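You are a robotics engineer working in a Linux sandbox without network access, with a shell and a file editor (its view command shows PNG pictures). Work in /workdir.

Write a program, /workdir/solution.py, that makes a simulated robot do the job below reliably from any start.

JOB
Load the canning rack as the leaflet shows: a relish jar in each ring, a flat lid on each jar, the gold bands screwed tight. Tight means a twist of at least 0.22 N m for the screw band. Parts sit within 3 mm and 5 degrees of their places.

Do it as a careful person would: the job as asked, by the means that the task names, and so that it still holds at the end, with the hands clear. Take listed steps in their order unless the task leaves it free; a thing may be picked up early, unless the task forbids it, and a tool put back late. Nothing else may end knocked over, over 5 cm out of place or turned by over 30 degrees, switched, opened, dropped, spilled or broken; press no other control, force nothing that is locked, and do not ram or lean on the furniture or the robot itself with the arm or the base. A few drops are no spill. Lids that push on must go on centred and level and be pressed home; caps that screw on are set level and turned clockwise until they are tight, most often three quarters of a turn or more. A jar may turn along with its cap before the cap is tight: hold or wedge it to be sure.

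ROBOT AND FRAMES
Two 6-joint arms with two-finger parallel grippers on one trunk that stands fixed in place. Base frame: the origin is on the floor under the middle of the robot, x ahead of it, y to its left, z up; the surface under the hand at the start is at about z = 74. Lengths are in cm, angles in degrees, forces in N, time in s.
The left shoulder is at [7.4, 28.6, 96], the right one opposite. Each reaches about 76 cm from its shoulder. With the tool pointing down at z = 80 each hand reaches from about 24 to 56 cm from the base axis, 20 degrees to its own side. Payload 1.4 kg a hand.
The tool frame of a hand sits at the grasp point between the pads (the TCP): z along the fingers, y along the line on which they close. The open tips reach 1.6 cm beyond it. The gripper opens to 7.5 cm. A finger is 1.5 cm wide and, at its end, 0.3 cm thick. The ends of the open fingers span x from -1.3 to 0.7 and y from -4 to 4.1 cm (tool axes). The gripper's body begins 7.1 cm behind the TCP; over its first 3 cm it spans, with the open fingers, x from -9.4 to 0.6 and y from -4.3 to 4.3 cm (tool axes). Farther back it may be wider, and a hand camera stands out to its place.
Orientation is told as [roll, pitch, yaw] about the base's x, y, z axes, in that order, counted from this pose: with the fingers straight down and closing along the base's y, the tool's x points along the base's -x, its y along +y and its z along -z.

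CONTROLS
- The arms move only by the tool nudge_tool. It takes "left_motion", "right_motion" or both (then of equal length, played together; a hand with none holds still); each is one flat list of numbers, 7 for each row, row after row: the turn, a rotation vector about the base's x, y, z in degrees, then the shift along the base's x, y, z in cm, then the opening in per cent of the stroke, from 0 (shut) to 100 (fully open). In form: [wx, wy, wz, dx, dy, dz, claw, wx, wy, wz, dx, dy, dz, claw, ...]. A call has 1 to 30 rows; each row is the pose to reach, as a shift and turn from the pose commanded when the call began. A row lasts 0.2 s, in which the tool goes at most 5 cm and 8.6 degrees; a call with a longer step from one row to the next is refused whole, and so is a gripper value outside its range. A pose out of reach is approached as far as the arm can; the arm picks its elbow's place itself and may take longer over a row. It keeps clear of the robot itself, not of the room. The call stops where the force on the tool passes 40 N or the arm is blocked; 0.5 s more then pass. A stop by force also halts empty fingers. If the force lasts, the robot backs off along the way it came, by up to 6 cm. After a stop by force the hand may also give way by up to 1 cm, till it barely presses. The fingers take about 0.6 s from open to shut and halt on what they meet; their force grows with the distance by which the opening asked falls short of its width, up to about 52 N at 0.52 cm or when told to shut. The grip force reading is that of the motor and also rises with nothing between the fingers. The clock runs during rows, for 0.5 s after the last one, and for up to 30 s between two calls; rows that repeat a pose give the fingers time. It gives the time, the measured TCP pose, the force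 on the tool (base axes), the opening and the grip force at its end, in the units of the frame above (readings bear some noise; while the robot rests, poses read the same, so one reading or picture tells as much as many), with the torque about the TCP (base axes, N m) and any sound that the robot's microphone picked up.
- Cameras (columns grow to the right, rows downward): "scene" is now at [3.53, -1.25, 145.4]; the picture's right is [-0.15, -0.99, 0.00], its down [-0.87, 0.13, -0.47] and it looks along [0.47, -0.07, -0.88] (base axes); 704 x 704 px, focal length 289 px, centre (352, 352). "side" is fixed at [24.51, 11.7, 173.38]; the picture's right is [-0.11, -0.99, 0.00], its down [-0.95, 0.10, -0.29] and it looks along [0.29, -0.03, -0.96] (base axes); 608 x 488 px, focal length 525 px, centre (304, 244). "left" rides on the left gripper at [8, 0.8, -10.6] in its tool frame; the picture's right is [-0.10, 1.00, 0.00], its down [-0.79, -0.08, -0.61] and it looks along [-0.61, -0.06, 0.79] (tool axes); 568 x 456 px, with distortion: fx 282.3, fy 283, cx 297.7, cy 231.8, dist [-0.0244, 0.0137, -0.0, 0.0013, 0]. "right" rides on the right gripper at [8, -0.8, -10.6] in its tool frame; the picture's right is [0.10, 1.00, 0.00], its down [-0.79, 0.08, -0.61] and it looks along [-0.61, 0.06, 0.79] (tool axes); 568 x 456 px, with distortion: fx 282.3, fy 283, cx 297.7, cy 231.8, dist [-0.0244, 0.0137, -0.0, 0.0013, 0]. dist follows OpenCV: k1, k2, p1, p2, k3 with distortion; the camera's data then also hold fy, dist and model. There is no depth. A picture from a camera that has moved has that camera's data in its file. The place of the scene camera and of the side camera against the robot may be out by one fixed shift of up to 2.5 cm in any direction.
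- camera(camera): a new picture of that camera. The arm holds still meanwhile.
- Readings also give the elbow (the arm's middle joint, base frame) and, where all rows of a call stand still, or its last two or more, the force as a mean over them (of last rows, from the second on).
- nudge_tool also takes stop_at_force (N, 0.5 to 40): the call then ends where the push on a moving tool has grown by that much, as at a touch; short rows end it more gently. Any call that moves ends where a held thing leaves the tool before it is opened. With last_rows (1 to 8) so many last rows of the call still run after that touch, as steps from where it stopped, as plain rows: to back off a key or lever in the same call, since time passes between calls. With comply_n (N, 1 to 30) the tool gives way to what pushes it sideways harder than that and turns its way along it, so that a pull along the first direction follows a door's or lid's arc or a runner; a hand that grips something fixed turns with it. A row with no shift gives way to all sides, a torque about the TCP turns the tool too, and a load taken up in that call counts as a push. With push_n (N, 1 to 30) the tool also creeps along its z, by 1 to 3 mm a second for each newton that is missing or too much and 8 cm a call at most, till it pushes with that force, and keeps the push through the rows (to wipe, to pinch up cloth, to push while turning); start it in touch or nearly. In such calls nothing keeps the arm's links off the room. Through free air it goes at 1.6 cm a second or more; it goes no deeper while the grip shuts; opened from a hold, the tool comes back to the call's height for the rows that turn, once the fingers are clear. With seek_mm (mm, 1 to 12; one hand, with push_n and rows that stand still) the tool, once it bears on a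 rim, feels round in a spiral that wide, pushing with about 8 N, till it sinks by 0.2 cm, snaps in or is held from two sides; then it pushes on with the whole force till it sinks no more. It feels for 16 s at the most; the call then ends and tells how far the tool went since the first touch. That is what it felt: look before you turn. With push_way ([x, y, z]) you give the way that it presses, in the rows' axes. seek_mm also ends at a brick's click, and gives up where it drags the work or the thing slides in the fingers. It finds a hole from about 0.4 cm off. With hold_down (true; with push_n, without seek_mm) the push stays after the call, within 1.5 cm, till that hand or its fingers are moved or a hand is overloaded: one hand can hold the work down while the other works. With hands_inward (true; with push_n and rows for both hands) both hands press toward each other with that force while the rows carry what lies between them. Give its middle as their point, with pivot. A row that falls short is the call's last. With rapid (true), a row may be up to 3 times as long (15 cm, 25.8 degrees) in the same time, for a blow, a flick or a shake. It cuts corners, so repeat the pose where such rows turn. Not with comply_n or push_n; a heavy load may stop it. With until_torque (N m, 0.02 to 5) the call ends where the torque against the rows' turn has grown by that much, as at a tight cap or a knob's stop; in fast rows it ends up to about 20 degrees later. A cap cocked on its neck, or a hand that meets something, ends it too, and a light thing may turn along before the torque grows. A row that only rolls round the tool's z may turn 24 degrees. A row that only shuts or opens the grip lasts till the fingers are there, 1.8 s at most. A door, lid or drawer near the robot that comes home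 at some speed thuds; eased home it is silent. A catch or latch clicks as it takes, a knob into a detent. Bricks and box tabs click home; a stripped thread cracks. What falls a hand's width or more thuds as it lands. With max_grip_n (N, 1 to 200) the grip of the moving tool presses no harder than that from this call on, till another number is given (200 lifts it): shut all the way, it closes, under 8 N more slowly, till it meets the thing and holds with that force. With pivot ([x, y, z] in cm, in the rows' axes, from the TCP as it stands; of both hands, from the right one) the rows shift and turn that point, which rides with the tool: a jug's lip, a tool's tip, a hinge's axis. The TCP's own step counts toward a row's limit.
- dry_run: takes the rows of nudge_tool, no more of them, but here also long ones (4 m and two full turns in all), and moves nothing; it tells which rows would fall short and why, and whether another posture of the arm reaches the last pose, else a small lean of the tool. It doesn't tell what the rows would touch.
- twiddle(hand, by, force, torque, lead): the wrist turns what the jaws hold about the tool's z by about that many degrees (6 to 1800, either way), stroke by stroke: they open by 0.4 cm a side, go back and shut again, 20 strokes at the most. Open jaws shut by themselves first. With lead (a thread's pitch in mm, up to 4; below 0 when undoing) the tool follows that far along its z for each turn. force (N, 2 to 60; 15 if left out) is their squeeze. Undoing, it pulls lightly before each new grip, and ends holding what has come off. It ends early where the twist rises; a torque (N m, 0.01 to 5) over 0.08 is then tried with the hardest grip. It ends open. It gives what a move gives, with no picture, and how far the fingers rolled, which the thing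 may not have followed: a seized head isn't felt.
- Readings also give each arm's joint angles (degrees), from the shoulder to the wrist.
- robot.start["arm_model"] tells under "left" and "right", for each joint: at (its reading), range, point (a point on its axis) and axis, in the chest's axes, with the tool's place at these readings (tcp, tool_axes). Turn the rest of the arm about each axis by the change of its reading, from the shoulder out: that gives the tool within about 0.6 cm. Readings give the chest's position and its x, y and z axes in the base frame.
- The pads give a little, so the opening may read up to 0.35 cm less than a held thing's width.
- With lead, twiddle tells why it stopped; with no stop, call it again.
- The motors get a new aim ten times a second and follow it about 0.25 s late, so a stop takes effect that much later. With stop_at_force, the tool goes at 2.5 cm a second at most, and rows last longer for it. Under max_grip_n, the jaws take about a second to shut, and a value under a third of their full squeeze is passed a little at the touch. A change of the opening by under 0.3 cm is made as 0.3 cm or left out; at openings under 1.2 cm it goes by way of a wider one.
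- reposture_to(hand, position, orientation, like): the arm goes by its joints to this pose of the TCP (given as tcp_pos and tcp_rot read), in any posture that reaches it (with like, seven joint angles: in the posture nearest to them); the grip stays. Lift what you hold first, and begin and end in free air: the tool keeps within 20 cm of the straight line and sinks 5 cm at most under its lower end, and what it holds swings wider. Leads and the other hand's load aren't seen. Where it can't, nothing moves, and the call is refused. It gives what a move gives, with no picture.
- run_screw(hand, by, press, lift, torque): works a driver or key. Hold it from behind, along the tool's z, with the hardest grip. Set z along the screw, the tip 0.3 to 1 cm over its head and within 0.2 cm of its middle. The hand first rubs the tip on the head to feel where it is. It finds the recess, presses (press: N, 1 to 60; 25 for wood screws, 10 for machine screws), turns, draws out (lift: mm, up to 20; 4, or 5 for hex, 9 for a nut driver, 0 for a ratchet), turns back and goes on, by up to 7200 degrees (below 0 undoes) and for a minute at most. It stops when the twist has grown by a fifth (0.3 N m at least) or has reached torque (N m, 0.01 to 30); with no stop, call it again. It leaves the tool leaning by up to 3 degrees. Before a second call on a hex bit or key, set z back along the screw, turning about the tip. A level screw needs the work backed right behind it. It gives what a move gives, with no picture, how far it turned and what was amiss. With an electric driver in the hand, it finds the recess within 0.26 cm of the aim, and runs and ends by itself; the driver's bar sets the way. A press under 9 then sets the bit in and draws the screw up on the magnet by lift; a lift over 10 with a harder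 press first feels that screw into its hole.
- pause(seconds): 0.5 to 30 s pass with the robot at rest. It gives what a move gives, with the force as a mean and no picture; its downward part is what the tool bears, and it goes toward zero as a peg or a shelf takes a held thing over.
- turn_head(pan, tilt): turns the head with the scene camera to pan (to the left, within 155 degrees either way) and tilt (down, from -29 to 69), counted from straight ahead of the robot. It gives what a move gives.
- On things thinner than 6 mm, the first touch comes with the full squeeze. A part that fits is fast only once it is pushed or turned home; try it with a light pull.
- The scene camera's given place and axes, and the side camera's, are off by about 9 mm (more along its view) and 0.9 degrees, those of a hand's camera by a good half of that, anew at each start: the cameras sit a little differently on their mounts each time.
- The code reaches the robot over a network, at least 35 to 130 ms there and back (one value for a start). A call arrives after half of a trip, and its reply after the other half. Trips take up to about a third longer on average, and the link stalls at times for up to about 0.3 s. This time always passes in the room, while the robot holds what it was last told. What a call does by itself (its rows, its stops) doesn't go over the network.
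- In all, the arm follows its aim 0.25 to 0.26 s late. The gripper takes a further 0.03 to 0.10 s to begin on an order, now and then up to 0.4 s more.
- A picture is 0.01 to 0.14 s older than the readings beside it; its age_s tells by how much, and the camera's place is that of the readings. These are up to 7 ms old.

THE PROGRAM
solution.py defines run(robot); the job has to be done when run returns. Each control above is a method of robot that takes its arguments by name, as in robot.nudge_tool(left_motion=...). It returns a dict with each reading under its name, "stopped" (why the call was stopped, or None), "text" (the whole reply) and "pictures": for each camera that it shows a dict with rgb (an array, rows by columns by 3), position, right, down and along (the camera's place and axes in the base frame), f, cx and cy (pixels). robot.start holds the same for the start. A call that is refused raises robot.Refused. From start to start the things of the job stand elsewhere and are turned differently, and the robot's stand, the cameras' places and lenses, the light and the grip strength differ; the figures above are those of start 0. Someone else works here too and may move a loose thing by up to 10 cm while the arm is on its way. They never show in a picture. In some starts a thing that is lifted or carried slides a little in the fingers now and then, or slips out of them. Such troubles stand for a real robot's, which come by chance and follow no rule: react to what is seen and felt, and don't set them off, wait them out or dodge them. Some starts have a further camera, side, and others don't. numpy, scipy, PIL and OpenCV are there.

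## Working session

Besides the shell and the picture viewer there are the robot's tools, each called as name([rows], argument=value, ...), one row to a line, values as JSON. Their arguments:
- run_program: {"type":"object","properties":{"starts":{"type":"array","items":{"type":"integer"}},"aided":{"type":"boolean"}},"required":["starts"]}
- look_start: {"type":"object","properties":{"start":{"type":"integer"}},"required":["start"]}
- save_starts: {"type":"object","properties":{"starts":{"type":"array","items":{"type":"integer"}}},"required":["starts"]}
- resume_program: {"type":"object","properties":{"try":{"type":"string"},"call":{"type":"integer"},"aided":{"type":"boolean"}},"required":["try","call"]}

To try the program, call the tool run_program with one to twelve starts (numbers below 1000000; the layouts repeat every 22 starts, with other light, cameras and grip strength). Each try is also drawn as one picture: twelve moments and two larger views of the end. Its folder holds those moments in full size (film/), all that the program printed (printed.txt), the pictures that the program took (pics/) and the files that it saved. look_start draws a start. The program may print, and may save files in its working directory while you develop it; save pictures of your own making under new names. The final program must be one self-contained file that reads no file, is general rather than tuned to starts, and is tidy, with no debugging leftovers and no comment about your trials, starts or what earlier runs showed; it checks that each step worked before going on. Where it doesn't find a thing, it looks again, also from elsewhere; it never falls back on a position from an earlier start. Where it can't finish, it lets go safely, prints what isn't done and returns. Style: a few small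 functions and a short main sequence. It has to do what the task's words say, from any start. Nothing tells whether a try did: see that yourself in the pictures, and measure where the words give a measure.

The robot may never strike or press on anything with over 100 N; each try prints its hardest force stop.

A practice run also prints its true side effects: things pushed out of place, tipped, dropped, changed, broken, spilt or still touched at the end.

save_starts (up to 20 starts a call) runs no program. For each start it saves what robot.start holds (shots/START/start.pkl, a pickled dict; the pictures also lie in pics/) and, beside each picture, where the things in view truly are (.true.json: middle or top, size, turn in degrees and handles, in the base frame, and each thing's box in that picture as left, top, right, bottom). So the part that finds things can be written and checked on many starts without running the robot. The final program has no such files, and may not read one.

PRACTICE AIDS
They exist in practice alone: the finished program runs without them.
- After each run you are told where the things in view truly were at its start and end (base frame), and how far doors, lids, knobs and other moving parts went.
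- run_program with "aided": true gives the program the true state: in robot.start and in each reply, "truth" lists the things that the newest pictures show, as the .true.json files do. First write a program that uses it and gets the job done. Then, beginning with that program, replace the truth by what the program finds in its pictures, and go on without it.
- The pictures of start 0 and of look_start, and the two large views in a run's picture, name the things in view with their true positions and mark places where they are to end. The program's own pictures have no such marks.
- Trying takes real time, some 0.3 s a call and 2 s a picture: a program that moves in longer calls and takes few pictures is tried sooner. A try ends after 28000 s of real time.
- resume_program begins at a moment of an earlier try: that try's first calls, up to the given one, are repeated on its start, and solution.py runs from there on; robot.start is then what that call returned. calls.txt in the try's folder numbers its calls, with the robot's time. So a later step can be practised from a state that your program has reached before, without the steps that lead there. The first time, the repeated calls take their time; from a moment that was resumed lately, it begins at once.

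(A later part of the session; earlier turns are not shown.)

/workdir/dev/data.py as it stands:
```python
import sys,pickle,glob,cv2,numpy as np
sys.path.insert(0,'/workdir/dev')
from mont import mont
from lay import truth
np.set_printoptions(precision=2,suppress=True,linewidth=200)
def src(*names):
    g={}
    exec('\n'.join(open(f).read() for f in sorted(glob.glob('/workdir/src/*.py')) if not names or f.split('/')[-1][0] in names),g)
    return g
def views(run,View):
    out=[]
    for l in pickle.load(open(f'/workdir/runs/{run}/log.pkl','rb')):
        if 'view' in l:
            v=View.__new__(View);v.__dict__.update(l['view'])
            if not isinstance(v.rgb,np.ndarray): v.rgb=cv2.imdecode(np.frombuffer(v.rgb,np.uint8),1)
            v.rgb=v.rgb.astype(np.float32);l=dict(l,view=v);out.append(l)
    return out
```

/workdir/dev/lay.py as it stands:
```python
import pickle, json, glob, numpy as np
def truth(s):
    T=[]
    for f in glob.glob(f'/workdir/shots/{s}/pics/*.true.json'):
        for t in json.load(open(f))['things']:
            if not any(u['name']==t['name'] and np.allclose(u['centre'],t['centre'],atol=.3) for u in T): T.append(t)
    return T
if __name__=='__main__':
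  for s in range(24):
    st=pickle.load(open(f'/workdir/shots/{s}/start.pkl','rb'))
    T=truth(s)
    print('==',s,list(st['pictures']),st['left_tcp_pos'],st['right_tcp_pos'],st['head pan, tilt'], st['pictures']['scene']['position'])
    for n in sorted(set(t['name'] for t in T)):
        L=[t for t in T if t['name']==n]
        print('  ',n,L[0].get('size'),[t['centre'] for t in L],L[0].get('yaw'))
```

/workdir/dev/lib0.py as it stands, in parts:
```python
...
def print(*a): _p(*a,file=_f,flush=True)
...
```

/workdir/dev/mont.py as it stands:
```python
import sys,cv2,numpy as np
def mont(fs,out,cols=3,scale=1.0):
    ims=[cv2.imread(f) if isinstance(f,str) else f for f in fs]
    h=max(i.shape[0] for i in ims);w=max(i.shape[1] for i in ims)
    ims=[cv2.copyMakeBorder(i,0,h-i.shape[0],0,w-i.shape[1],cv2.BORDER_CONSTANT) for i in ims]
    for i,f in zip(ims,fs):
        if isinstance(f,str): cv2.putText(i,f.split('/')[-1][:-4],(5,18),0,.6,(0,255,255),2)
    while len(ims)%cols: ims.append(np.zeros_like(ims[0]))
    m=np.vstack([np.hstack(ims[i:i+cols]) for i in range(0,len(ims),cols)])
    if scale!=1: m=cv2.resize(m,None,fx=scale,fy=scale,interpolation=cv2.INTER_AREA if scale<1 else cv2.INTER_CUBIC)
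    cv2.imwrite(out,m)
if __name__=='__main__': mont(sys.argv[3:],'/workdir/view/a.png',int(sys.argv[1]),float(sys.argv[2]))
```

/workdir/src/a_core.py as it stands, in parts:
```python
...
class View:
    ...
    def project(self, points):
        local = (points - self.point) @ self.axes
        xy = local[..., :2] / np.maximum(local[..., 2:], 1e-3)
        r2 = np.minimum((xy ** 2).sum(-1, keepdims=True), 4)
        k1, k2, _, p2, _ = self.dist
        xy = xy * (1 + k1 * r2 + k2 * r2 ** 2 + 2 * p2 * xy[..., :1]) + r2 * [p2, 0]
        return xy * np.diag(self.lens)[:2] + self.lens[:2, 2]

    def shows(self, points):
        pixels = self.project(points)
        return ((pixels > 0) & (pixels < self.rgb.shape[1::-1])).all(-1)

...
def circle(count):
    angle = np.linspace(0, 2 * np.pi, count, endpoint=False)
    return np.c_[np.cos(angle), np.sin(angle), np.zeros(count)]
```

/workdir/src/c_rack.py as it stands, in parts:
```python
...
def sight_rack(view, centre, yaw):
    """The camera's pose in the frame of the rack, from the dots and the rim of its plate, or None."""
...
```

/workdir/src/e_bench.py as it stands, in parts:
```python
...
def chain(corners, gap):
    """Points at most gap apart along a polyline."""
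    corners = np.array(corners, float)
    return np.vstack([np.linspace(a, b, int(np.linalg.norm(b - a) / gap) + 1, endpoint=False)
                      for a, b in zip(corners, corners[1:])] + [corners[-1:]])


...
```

```bash
cd /workdir && for r in 009 010 011 012; do echo == $r; cut -c1-190 runs/${r}_start1/out.txt | tail -42; done | head -170
```

```text
== 009
    over screw band [34.1, 7.2, 83.9] -24.0 1 | jar [33.6, 8.2, 78.7] 95.0 0 | rack [38.5, 12.8, 76.6] -92.0
    over screw band [33.5, 8.0, 84.0] -24.0 1 | jar [33.6, 8.2, 78.7] 95.0 0 | rack [38.5, 12.8, 76.6] -92.0
    over screw band [33.7, 8.2, 84.2] -24.0 1 | jar [33.6, 8.2, 78.7] 95.0 0 | rack [38.5, 12.8, 76.6] -92.0
    over screw band [33.6, 8.3, 83.8] -24.0 1 | jar [33.6, 8.2, 78.7] 95.0 0 | rack [38.5, 12.8, 76.6] -92.0
down t=148.9 l p[32.63  7.87 84.52] e[-0.13 -0.01  0.19] r[-0.1  0.3 -0.1] f[-0.5  0.   0.5] m[ 0.03 -0.03  0.03] w5.73 
    down screw band [33.5, 8.3, 83.6] -24.0 1 | jar [33.6, 8.2, 78.7] 95.0 0 | rack [38.5, 12.8, 76.6] -92.0
down t=150.5 l p[32.66  7.8  84.41] e[-0.1  -0.08  0.68] r[-0.3  0.1 -0.1] f[-0.3  1.   5. ] m[-0.07 -0.06  0.03] w5.73 
    down screw band [33.5, 8.2, 83.5] -24.0 1 | jar [33.6, 8.2, 78.7] 95.0 0 | rack [38.5, 12.8, 76.6] -92.0
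down t=152.1 l p[32.84  7.61 84.37] e[ 0.08 -0.27  1.23] r[-0.8 -0.3 -0.2] f[-0.4  0.3  7. ] m[-0.11 -0.06  0.03] w5.73 
    down screw band [33.7, 8.0, 83.4] -24.0 1 | jar [33.7, 8.0, 78.7] 96.0 1 | rack [38.5, 12.8, 76.6] -92.0
down t=153.7 l p[32.9   7.53 84.27] e[ 0.14 -0.35  1.74] r[-1.1 -0.5 -0.1] f[-0.9  1.1 10.6] m[-0.17 -0.12  0.07] w5.73 
    down screw band [33.8, 7.9, 83.4] -24.0 2 | jar [33.7, 7.9, 78.8] 96.0 2 | rack [38.5, 12.8, 76.6] -92.0
turn t=155.6 l p[32.69  8.09 83.63] e[-0.01 -0.1   1.1 ] r[-0.1 -0.4  0.4] f[ 1.  -2.2  7.6] m[ 0.22 -0.09  0.1 ] w5.7 
    turn screw band [33.6, 8.1, 82.7] -43.0 0 | jar [33.6, 8.1, 78.7] 96.0 0 | rack [38.5, 12.8, 76.6] -92.0
turn t=157.4 l p[32.87  8.34 83.59] e[ 0.12 -0.16  1.06] r[-0.1 -0.7  0.3] f[-0.1 -1.2  6.6] m[ 0.1  -0.06  0.06] w5.7 
    turn screw band [33.8, 8.1, 82.7] -63.0 0 | jar [33.8, 8.1, 78.7] 94.0 0 | rack [38.5, 12.8, 76.6] -92.0
turn t=159.2 l p[33.01  8.56 83.57] e[ 0.11 -0.2   1.04] r[-0.1 -0.7  0.5] f[-1.2  0.6  4.9] m[-0.1   0.01  0.06] w5.7 
    turn screw band [33.7, 8.0, 82.7] -83.0 0 | jar [33.8, 8.0, 78.7] 94.0 0 | rack [38.5, 12.8, 76.6] -92.0
turn t=161.0 l p[33.16  8.76 83.55] e[ 0.02 -0.21  1.02] r[-0.3 -0.8  0.7] f[-1.1  1.6  6.3] m[-0.12  0.05  0.07] w5.7 
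    turn screw band [33.7, 8.0, 82.6] -103.0 0 | jar [33.7, 8.0, 78.7] 93.0 0 | rack [38.5, 12.8, 76.6] -92.0
turn t=162.8 l p[33.43  8.87 83.56] e[-0.   -0.21  1.02] r[-0.5 -0.9  0.8] f[-1.9  1.4  5.3] m[-0.07  0.09  0.05] w5.7 
    turn screw band [33.7, 8.0, 82.6] -123.0 1 | jar [33.7, 8.0, 78.7] 93.0 1 | rack [38.5, 12.8, 76.6] -92.0
turn t=164.6 l p[33.7   8.87 83.56] e[-0.04 -0.21  1.03] r[-0.6 -0.9  0.8] f[-2.4  1.3  5.4] m[-0.09  0.12  0.04] w5.7 
    turn screw band [33.6, 8.0, 82.6] -143.0 1 | jar [33.7, 8.0, 78.7] 93.0 1 | rack [38.5, 12.8, 76.6] -92.0
turn t=166.3 l p[33.98  8.77 83.58] e[-0.06 -0.21  1.04] r[-0.7 -1.2  0.7] f[-2.2  1.   6. ] m[-0.05  0.14  0.06] w5.7 
    turn screw band [33.6, 8.0, 82.6] -163.0 1 | jar [33.6, 8.0, 78.8] 92.0 1 | rack [38.5, 12.8, 76.6] -92.0
turn t=168.1 l p[34.19  8.55 83.55] e[-0.09 -0.23  1.01] r[-0.8 -1.   0.7] f[-1.6  1.3  4.5] m[-0.03  0.12  0.08] w5.7 
    turn screw band [33.5, 8.0, 82.6] 177.0 1 | jar [33.6, 8.0, 78.8] 90.0 1 | rack [38.5, 12.8, 76.6] -92.0
NoneType: None
== 010
shut t=211.2 l p[33.11  8.08 83.5 ] e[0.03 0.01 0.03] r[-0.2  0.1 -0. ] f[ 0.6 -0.7  0.2] m[0.08 0.02 0.03] w5.63 
    shut screw band [33.3, 8.3, 82.4] 17.0 0 | jar [33.3, 8.2, 78.7] 79.0 0 | rack [38.5, 12.8, 76.6] -92.0
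press t=212.4 l p[33.12  8.07 83.47] e[0.04 0.   1.  ] r[-0.2  0.1 -0.1] f[ 0.6 -1.7  7.8] m[0.21 0.13 0.09] w5.63 
turn t=214.1 l p[32.99  8.08 83.45] e[-0.06 -0.07  0.98] r[-0.1  0.1  0.4] f[ 1.  -2.2  5.3] m[0.17 0.12 0.03] w5.63 
    turn screw band [33.3, 8.2, 82.4] -3.0 0 | jar [33.3, 8.2, 78.7] 78.0 0 | rack [38.5, 12.8, 76.6] -92.0
turn t=215.9 l p[33.01  8.23 83.42] e[-0.03 -0.01  0.96] r[-0.1 -0.2  0. ] f[ 1.9 -1.1  4.7] m[0.19 0.14 0.03] w5.63 
    turn screw band [33.3, 8.2, 82.4] -23.0 0 | jar [33.3, 8.2, 78.7] 77.0 0 | rack [38.5, 12.8, 76.6] -92.0
turn t=217.7 l p[33.02  8.11 83.37] e[-0.05 -0.21  0.9 ] r[ 0.1 -0.1  0.3] f[ 1.8 -1.3  7.2] m[0.05 0.09 0.03] w5.63 
    turn screw band [33.3, 8.1, 82.3] -43.0 0 | jar [33.3, 8.1, 78.7] 74.0 0 | rack [38.5, 12.8, 76.6] -92.0
turn t=219.5 l p[33.12  8.2  83.34] e[-0.01 -0.19  0.87] r[-0.2 -0.5  0.6] f[ 2.1 -0.5  5.3] m[0.1  0.16 0.04] w5.63 
    turn screw band [33.4, 8.0, 82.3] -62.0 0 | jar [33.4, 8.0, 78.7] 72.0 0 | rack [38.5, 12.8, 76.6] -92.0
turn t=221.3 l p[33.23  8.17 83.36] e[ 0.02 -0.27  0.89] r[-0.4 -0.6  0.7] f[-1.1  0.8  5.2] m[-0.03  0.13  0.06] w5.63 
    turn screw band [33.4, 8.0, 82.3] -82.0 0 | jar [33.4, 8.0, 78.7] 70.0 0 | rack [38.5, 12.8, 76.6] -92.0
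turn t=223.1 l p[33.33  8.18 83.36] e[ 0.03 -0.28  0.9 ] r[-0.5 -0.8  0.7] f[-0.1 -0.1  5.1] m[-0.09  0.15  0.07] w5.63 
    turn screw band [33.4, 8.0, 82.3] -102.0 1 | jar [33.5, 8.0, 78.7] 69.0 1 | rack [38.5, 12.8, 76.6] -92.0
turn t=224.9 l p[33.4   8.18 83.36] e[ 0.02 -0.26  0.9 ] r[-0.5 -1.1  0.8] f[-0.9  1.2  5.1] m[-0.08  0.09  0.06] w5.63 
    turn screw band [33.4, 8.0, 82.3] -122.0 1 | jar [33.4, 8.0, 78.7] 68.0 1 | rack [38.5, 12.8, 76.6] -92.0
turn t=226.7 l p[33.43  8.1  83.37] e[-0.03 -0.3   0.9 ] r[-0.6 -1.1  0.5] f[ 1.2 -0.2  4. ] m[-0.06  0.13  0.04] w5.63 
    turn screw band [33.4, 8.0, 82.3] -142.0 1 | jar [33.4, 8.0, 78.8] 68.0 1 | rack [38.5, 12.8, 76.6] -92.0
relax t=227.9 l p[33.28  8.35 83.37] e[-0.18 -0.05 -0.09] r[-0.1 -0.7  0. ] f[-1.2  0.5 -0.1] m[-0.04  0.02  0.04] w5.63 
    open screw band [33.3, 8.2, 82.2] -143.0 0 | jar [33.3, 8.2, 78.7] 67.0 0 | rack [38.5, 12.8, 76.6] -92.0
back t=238.7 l p[33.06  8.02 83.27] e[-0.01 -0.05  0.  ] r[-0.3  0.1  0.1] f[0.7 0.  0.7] m[-0.01  0.03  0.  ] w7.49 
shut t=240.4 l p[33.03  8.05 83.27] e[-0.04 -0.02  0.  ] r[-0.3  0.1 -0. ] f[ 0.6 -0.8  0.1] m[0.06 0.04 0.  ] w5.7 
    shut screw band [33.3, 8.3, 82.2] -143.0 0 | jar [33.3, 8.3, 78.7] 67.0 0 | rack [38.5, 12.9, 76.6] -92.0
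press t=241.6 l p[32.98  7.96 83.25] e[-0.1  -0.11  0.98] r[-0.3  0.1 -0.2] f[ 3.1 -1.1  8.5] m[0.23 0.14 0.01] w5.7 
turn t=243.3 l p[33.01  8.04 83.25] e[-0.04 -0.11  0.98] r[-0.5  0.   0.2] f[-1.3  1.7  5.8] m[0.18 0.05 0.06] w5.7 
    turn screw band [33.3, 8.1, 82.2] -163.0 1 | jar [33.3, 8.1, 78.7] 50.0 1 | rack [38.5, 12.9, 76.6] -92.0
turn t=245.1 l p[33.02  8.05 83.24] e[-0.02 -0.19  0.97] r[-0.3  0.1  0.3] f[ 0.  -0.6  5.6] m[0.18 0.07 0.04] w5.7 
    turn screw band [33.3, 8.1, 82.2] 178.0 0 | jar [33.3, 8.0, 78.7] 30.0 0 | rack [38.5, 12.9, 76.6] -92.0
turn t=246.9 l p[33.12  8.12 83.23] e[ 0.05 -0.21  0.96] r[-0.2 -0.5  0.4] f[ 0.1 -1.3  4.8] m[0.16 0.08 0.04] w5.7 
    turn screw band [33.4, 8.0, 82.2] 158.0 0 | jar [33.4, 8.0, 78.7] 11.0 0 | rack [38.5, 12.9, 76.6] -92.0
turn t=248.7 l p[33.33  8.12 83.22] e[ 0.2  -0.27  0.96] r[-0.4 -0.7  0.9] f[0.2 0.1 6. ] m[-0.03  0.1   0.04] w5.7 
    turn screw band [33.6, 8.0, 82.2] 138.0 0 | jar [33.7, 8.0, 78.7] -8.0 0 | rack [38.5, 12.9, 76.6] -92.0
turn t=250.4 l p[33.38  8.14 83.25] e[ 0.17 -0.3   0.98] r[-0.5 -0.8  0.8] f[-0.9  1.4  4.8] m[-0.1   0.13  0.1 ] w5.7 
    turn screw band [33.6, 8.0, 82.2] 118.0 1 | jar [33.6, 8.0, 78.7] -28.0 1 | rack [38.5, 12.8, 76.6] -92.0
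turn t=252.2 l p[33.42  8.15 83.25] e[ 0.12 -0.31  0.98] r[-0.6 -0.9  1.1] f[-1.4  0.6  4.9] m[0.   0.13 0.09] w5.7 
    turn screw band [33.5, 7.9, 82.2] 99.0 1 | jar [33.6, 8.0, 78.7] -48.0 1 | rack [38.5, 12.8, 76.6] -92.0
turn t=254.0 l p[33.48  8.16 83.29] e[ 0.1  -0.28  1.02] r[-0.6 -1.   0.9] f[-1.7  1.7  5.4] m[-0.02  0.12  0.07] w5.7 
    turn screw band [33.5, 7.9, 82.3] 79.0 1 | jar [33.6, 7.9, 78.8] -68.0 1 | rack [38.5, 12.8, 76.6] -92.0
turn t=255.8 l p[33.53  8.12 83.32] e[ 0.07 -0.28  1.05] r[-0.7 -1.3  1.1] f[0.2 2.  4.7] m[-0.06  0.13  0.07] w5.7 
    turn screw band [33.4, 8.0, 82.3] 59.0 2 | jar [33.5, 8.0, 78.8] -87.0 2 | rack [38.5, 12.8, 76.6] -92.0
NoneType: None
== 011
back t=268.1 l p[33.1   8.06 83.24] e[ 0.02 -0.01 -0.02] r[-0.   0.3  0.1] f[ 0.  -0.9 -0.8] m[0.01 0.03 0.  ] w7.49 
      dq [ 0.14 -0.05  0.11  0.31 -0.94 -0.18] tau [-0.25  0.22  0.   -0.11 -0.13  0.03] grip 0.2
shut t=269.7 l p[33.07  8.07 83.21] e[-0.01  0.   -0.05] r[-0.   0.3 -0. ] f[-0.8  0.3 -0.2] m[ 0.05  0.02 -0.02] w5.7 
    shut screw band [33.2, 8.3, 82.2] 58.0 0 | jar [33.3, 8.2, 78.7] -88.0 0 | rack [38.5, 12.9, 76.6] -92.0
press 0 t=271.7 l p[33.07  8.07 83.21] e[-0.01  0.   -0.05] r[-0.   0.3 -0. ] f[ 0.5 -1.   0.2] m[0.04 0.04 0.02] w5.7 
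      dq [ 0.07  0.2  -0.17  0.16 -0.18 -0.1 ] tau [-0.15 -0.13 -0.35 -0.19 -0.08  0.06] grip 60.0
turn 0 t=273.9 l p[33.01  8.1  83.2 ] e[-0.04 -0.05 -0.06] r[0.1 0.2 0.2] f[ 2.8 -1.3  0.1] m[0.05 0.01 0.03] w5.7 
      dq [-0.07  0.27 -0.25  0.27 -0.02  0.28] tau [ 0.27 -0.37 -1.09 -0.7   0.15  0.1 ] grip 60.0
    turn screw band [33.2, 8.2, 82.2] 38.0 0 | jar [33.3, 8.2, 78.7] -108.0 0 | rack [38.5, 12.9, 76.6] -92.0
press 5 t=276.0 l p[33.01  8.16 83.2 ] e[-0.04  0.01 -0.06] r[0.1 0.2 0.3] f[0.2 0.2 4.7] m[0.09 0.04 0.02] w5.7 
      dq [ 0.01 -0.96 -0.93  0.3  -0.16  0.26] tau [ 0.12 -1.44 -0.95  0.09  0.07 -0.01] grip 59.8
turn 5 t=278.3 l p[32.98  8.24 83.18] e[-0.06 -0.   -0.09] r[0.4 0.2 0.5] f[ 0.3 -1.   3.5] m[0.12 0.04 0.05] w5.7 
      dq [-0.17 -0.85 -1.06  0.34  0.23  0.65] tau [-0.16 -1.14 -0.98 -0.1  -0.04  0.07] grip 59.9
    turn screw band [33.3, 8.3, 82.2] 19.0 0 | jar [33.3, 8.2, 78.7] -128.0 0 | rack [38.5, 12.9, 76.6] -92.0
press 10 t=280.3 l p[33.    8.29 83.15] e[-0.05  0.05 -0.12] r[0.4 0.2 0.3] f[-0.1 -1.2  9. ] m[0.19 0.03 0.03] w5.7 
      dq [-0.1  -2.02 -1.76  0.16  0.05  0.38] tau [-0.32 -2.86 -2.08 -0.03 -0.07  0.04] grip 60.3
turn 10 t=282.6 l p[33.07  8.35 83.13] e[-0.01  0.02 -0.13] r[ 0.6 -0.   0.5] f[ 1.  -1.3  8.9] m[ 0.   -0.01  0.04] w5.7 
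      dq [-0.22 -1.93 -1.85 -0.02  0.38  0.65] tau [-0.11 -3.09 -2.57 -0.42 -0.09  0.07] grip 60.0
    turn screw band [33.3, 8.2, 82.2] -2.0 0 | jar [33.3, 8.2, 78.7] -148.0 0 | rack [38.5, 12.9, 76.6] -92.0
press 15 t=284.7 l p[33.08  8.43 83.09] e[ 0.    0.11 -0.18] r[ 0.5 -0.2  0.4] f[-2.6  1.8 14.6] m[ 0.07 -0.13  0.08] w5.7 
      dq [-0.12 -3.27 -2.25 -0.57  0.24  0.48] tau [ 0.03 -4.38 -2.13  0.65  0.08  0.04] grip 59.9
turn 15 t=287.0 l p[33.19  8.32 83.09] e[ 0.07 -0.07 -0.18] r[ 0.3 -0.3  0.8] f[-0.4 -0.3 13.7] m[ 0.02 -0.11  0.09] w5.7 
      dq [-0.26 -3.15 -2.4  -0.79  0.29  1.09] tau [-0.08 -4.51 -3.08 -0.1  -0.03  0.11] grip 59.5
    turn screw band [33.4, 8.1, 82.2] -21.0 0 | jar [33.4, 8.1, 78.7] -167.0 0 | rack [38.5, 12.9, 76.6] -92.0
press 20 t=289.0 l p[33.22  8.37 83.07] e[ 0.09 -0.02 -0.2 ] r[ 0.4 -0.3  0.5] f[-0.4 -1.  19.2] m[-0.02 -0.1   0.12] w5.7 
      dq [-0.18 -4.31 -3.16 -0.93  0.07  0.78] tau [-0.24 -6.36 -4.47 -0.25 -0.18  0.17] grip 59.8
turn 20 t=291.4 l p[33.36  8.25 83.09] e[ 0.15 -0.19 -0.17] r[ 0.1 -0.4  0.9] f[-1.6  0.4 17.4] m[-0.25 -0.14  0.12] w5.7 
      dq [-0.28 -4.25 -3.27 -0.91  0.04  1.39] tau [-0.1  -5.75 -3.56  0.06 -0.28  0.19] grip 59.7
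    turn screw band [33.5, 8.0, 82.2] -41.0 0 | jar [33.5, 8.0, 78.7] 174.0 0 | rack [38.5, 12.9, 76.6] -92.0
press 25 t=293.4 l p[33.33  8.3  83.05] e[ 0.12 -0.14 -0.21] r[ 0.2 -0.5  0.7] f[-0.4 -0.4 23.6] m[-0.2   0.05  0.05] w5.7 
      dq [-0.3  -5.49 -3.83 -1.1  -0.08  1.19] tau [-0.14 -7.76 -5.29 -0.13 -0.37  0.14] grip 59.7
turn 25 t=295.7 l p[33.43  8.28 83.07] e[ 0.14 -0.18 -0.2 ] r[-0.1 -0.5  1.1] f[-1.3  1.  22.8] m[-0.23 -0.01  0.15] w5.7 
      dq [-0.21 -5.63 -3.6  -0.78 -0.35  1.76] tau [ 0.15 -7.38 -4.54  0.27 -0.27  0.25] grip 58.9
    turn screw band [33.6, 8.0, 82.2] -60.0 0 | jar [33.6, 8.0, 78.7] 155.0 0 | rack [38.5, 12.9, 76.6] -92.0
press 30 t=297.7 l p[33.18  8.51 82.63] e[-0.11  0.05 -0.64] r[0.5 0.1 0.9] f[ 0.5 -0.2 26.4] m[-0.16  0.1   0.04] w5.7 
      dq [-0.19 -6.28 -4.04 -0.65 -0.45  1.57] tau [ 0.09 -8.61 -5.86 -0.03 -0.28  0.11] grip 59.9
turn 30 t=300.0 l p[33.25  8.48 82.61] e[-0.13  0.03 -0.66] r[0.4 0.2 1.3] f[-0.9 -0.2 27.7] m[-0.12  0.1   0.1 ] w5.7 
      dq [-0.18 -6.34 -3.83  0.23 -0.65  2.06] tau [-0.14 -8.88 -5.56  0.45 -0.41  0.23] grip 60.3
    turn screw band [33.6, 8.0, 82.2] -80.0 0 | jar [33.6, 8.0, 78.7] 136.0 0 | rack [38.5, 12.9, 76.6] -92.0
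relax t=302.4 l p[33.45  8.21 83.19] e[ 0.06 -0.23 -0.07] r[-0.4 -0.4  0.3] f[ 1.6 -0.6  0.1] m[-0.08 -0.02  0.06] w5.7 
    relax screw band [33.4, 8.1, 82.2] -81.0 0 | jar [33.5, 8.1, 78.7] 135.0 0 | rack [38.5, 12.9, 76.6] -92.0
NoneType: None
== 012
30 30 30 left hand would fall short: row 1, 2 (row 1: the arm would meet the other arm; short by 2.9 cm and 1.0 degrees; another posture of the arm reaches the last pose)
right hand would fall short: row 1, 2 (row 1: the arm would meet the other arm; short by 2.4 cm and 1.0 degrees; another posture of the arm reaches the last pose)
30 40 40 left hand would fall short: row 2 (row 2: the arm would meet the other arm; short by 8.0 cm and 0.0 degrees; another posture of the arm reaches the last pose)
right hand would fall short: row 2 (row 2: the arm would meet the other arm; short by 5.5 cm and 0.0 degrees; another posture of the arm reaches the last pose)
30 50 50 left hand would fall short: row 2 (row 2: the arm would meet the other arm; short by 2.0 cm and 0.0 degrees; another posture of the arm reaches the last pose)
right hand would fall short: row 2 (row 2: the arm would meet the other arm; short by 0.8 cm and 0.0 degrees; another posture of the arm reaches the last pose)
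30 60 60 every row is in reach
30 30 60 every row is in reach
30 15 70 every row is in reach
45 30 30 left hand would fall short: row 1, 2 (row 1: the arm would meet the other arm; short by 1.0 cm and 0.0 degrees; another posture of the arm reaches the last pose)
right hand would fall short: row 2 (row 2: the arm would meet the other arm; short by 7.1 cm and 0.0 degrees; another posture of the arm reaches the last pose)
45 40 40 left hand would fall short: row 2 (row 2: the arm would meet the other arm; short by 1.1 cm and 0.0 degrees; another posture of the arm reaches the last pose)
right hand would fall short: row 2 (row 2: the arm would meet the other arm; short by 3.3 cm and 0.0 degrees; another posture of the arm reaches the last pose)
45 50 50 every row is in reach
45 60 60 every row is in reach
45 30 60 every row is in reach
45 15 70 every row is in reach
60 30 30 left hand would fall short: row 2 (row 2: the arm would meet the other arm; short by 5.1 cm and 0.0 degrees; another posture of the arm reaches the last pose)
right hand would fall short: row 2 (row 2: the arm would meet the other arm; short by 5.1 cm and 0.0 degrees; another posture of the arm reaches the last pose)
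60 40 40 right hand would fall short: row 2 (row 2: the arm would meet the other arm; short by 1.9 cm and 0.0 degrees; another posture of the arm reaches the last pose)
60 50 50 every row is in reach
60 60 60 every row is in reach
60 30 60 every row is in reach
60 15 70 every row is in reach
75 30 30 left hand would fall short: row 2 (row 2: the arm would meet the other arm; short by 4.0 cm and 0.0 degrees; another posture of the arm reaches the last pose)
right hand would fall short: row 2 (row 2: the arm would meet the other arm; short by 3.1 cm and 0.0 degrees; another posture of the arm reaches the last pose)
75 40 40 every row is in reach
75 50 50 every row is in reach
75 60 60 every row is in reach
75 30 60 every row is in reach
75 15 70 left hand would fall short: row 1 (row 1: joint 4 at its end (1 is at the shoulder); short by 0.3 cm and 1.0 degrees; another posture of the arm reaches the last pose)
90 30 30 left hand would fall short: row 2 (row 2: the arm would meet the other arm; short by 3.7 cm and 0.0 degrees; another posture of the arm reaches the last pose)
right hand would fall short: row 2 (row 2: the arm would meet the other arm; short by 2.4 cm and 0.0 degrees; another posture of the arm reaches the last pose)
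90 40 40 every row is in reach
90 50 50 every row is in reach
90 60 60 every row is in reach
90 30 60 every row is in reach
90 15 70 left hand would fall short: row 1 (row 1: joint 4 at its end (1 is at the shoulder); short by 1.3 cm and 3.0 degrees; another posture of the arm reaches the last pose)
NoneType: None
```

```bash
cd /workdir/dev && cat > t18.py <<'E'
from data import *
globals().update(src())
ims=[]
for s,idx in ((4,(1,3,4,5,6,9,10)),(0,(4,8,10))):
    L=views(f'016_start{s}',View);t=[t for t in L[0]['truth'] if t['name']=='canning rack'][0]
    for i in idx:
        v=L[i]['view'];o=sight_rack(v,np.array(t['centre']),t['yaw'])
        if o is None: continue
        v.point,v.axes=o
        for sg in (1,-1):
            c=np.array([11*sg,0,2.5])
            if not v.shows(c): continue
            u=v.project(c).astype(int);h=50;k=3
            im=cv2.copyMakeBorder(v.rgb[...,::-1],h,h,h,h,0)[u[1]:u[1]+2*h,u[0]:u[0]+2*h];im=cv2.resize(np.clip(im,0,255).astype(np.uint8),None,fx=k,fy=k,interpolation=cv2.INTER_CUBIC)
            P=chain([(10.4,-2.5,0),(11.2,-2.5,3.6),(11.3,-1.8,4.35),(11.3,1.8,4.35),(11.2,2.5,3.6),(10.4,2.5,0)],.7)*[sg,1,1]
            for p in (v.project(P)-u+h+.5)*k: cv2.circle(im,tuple(p.astype(int)),1,(255,255,0),-1)
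            ims.append(im)
mont(ims[:15],'/workdir/view/a.png',5)
print([t for t in L[0]['truth'] if 'peg' in t['name'] or 'leaf' in t['name']])
E
python3 t18.py
```

```text
[]
```

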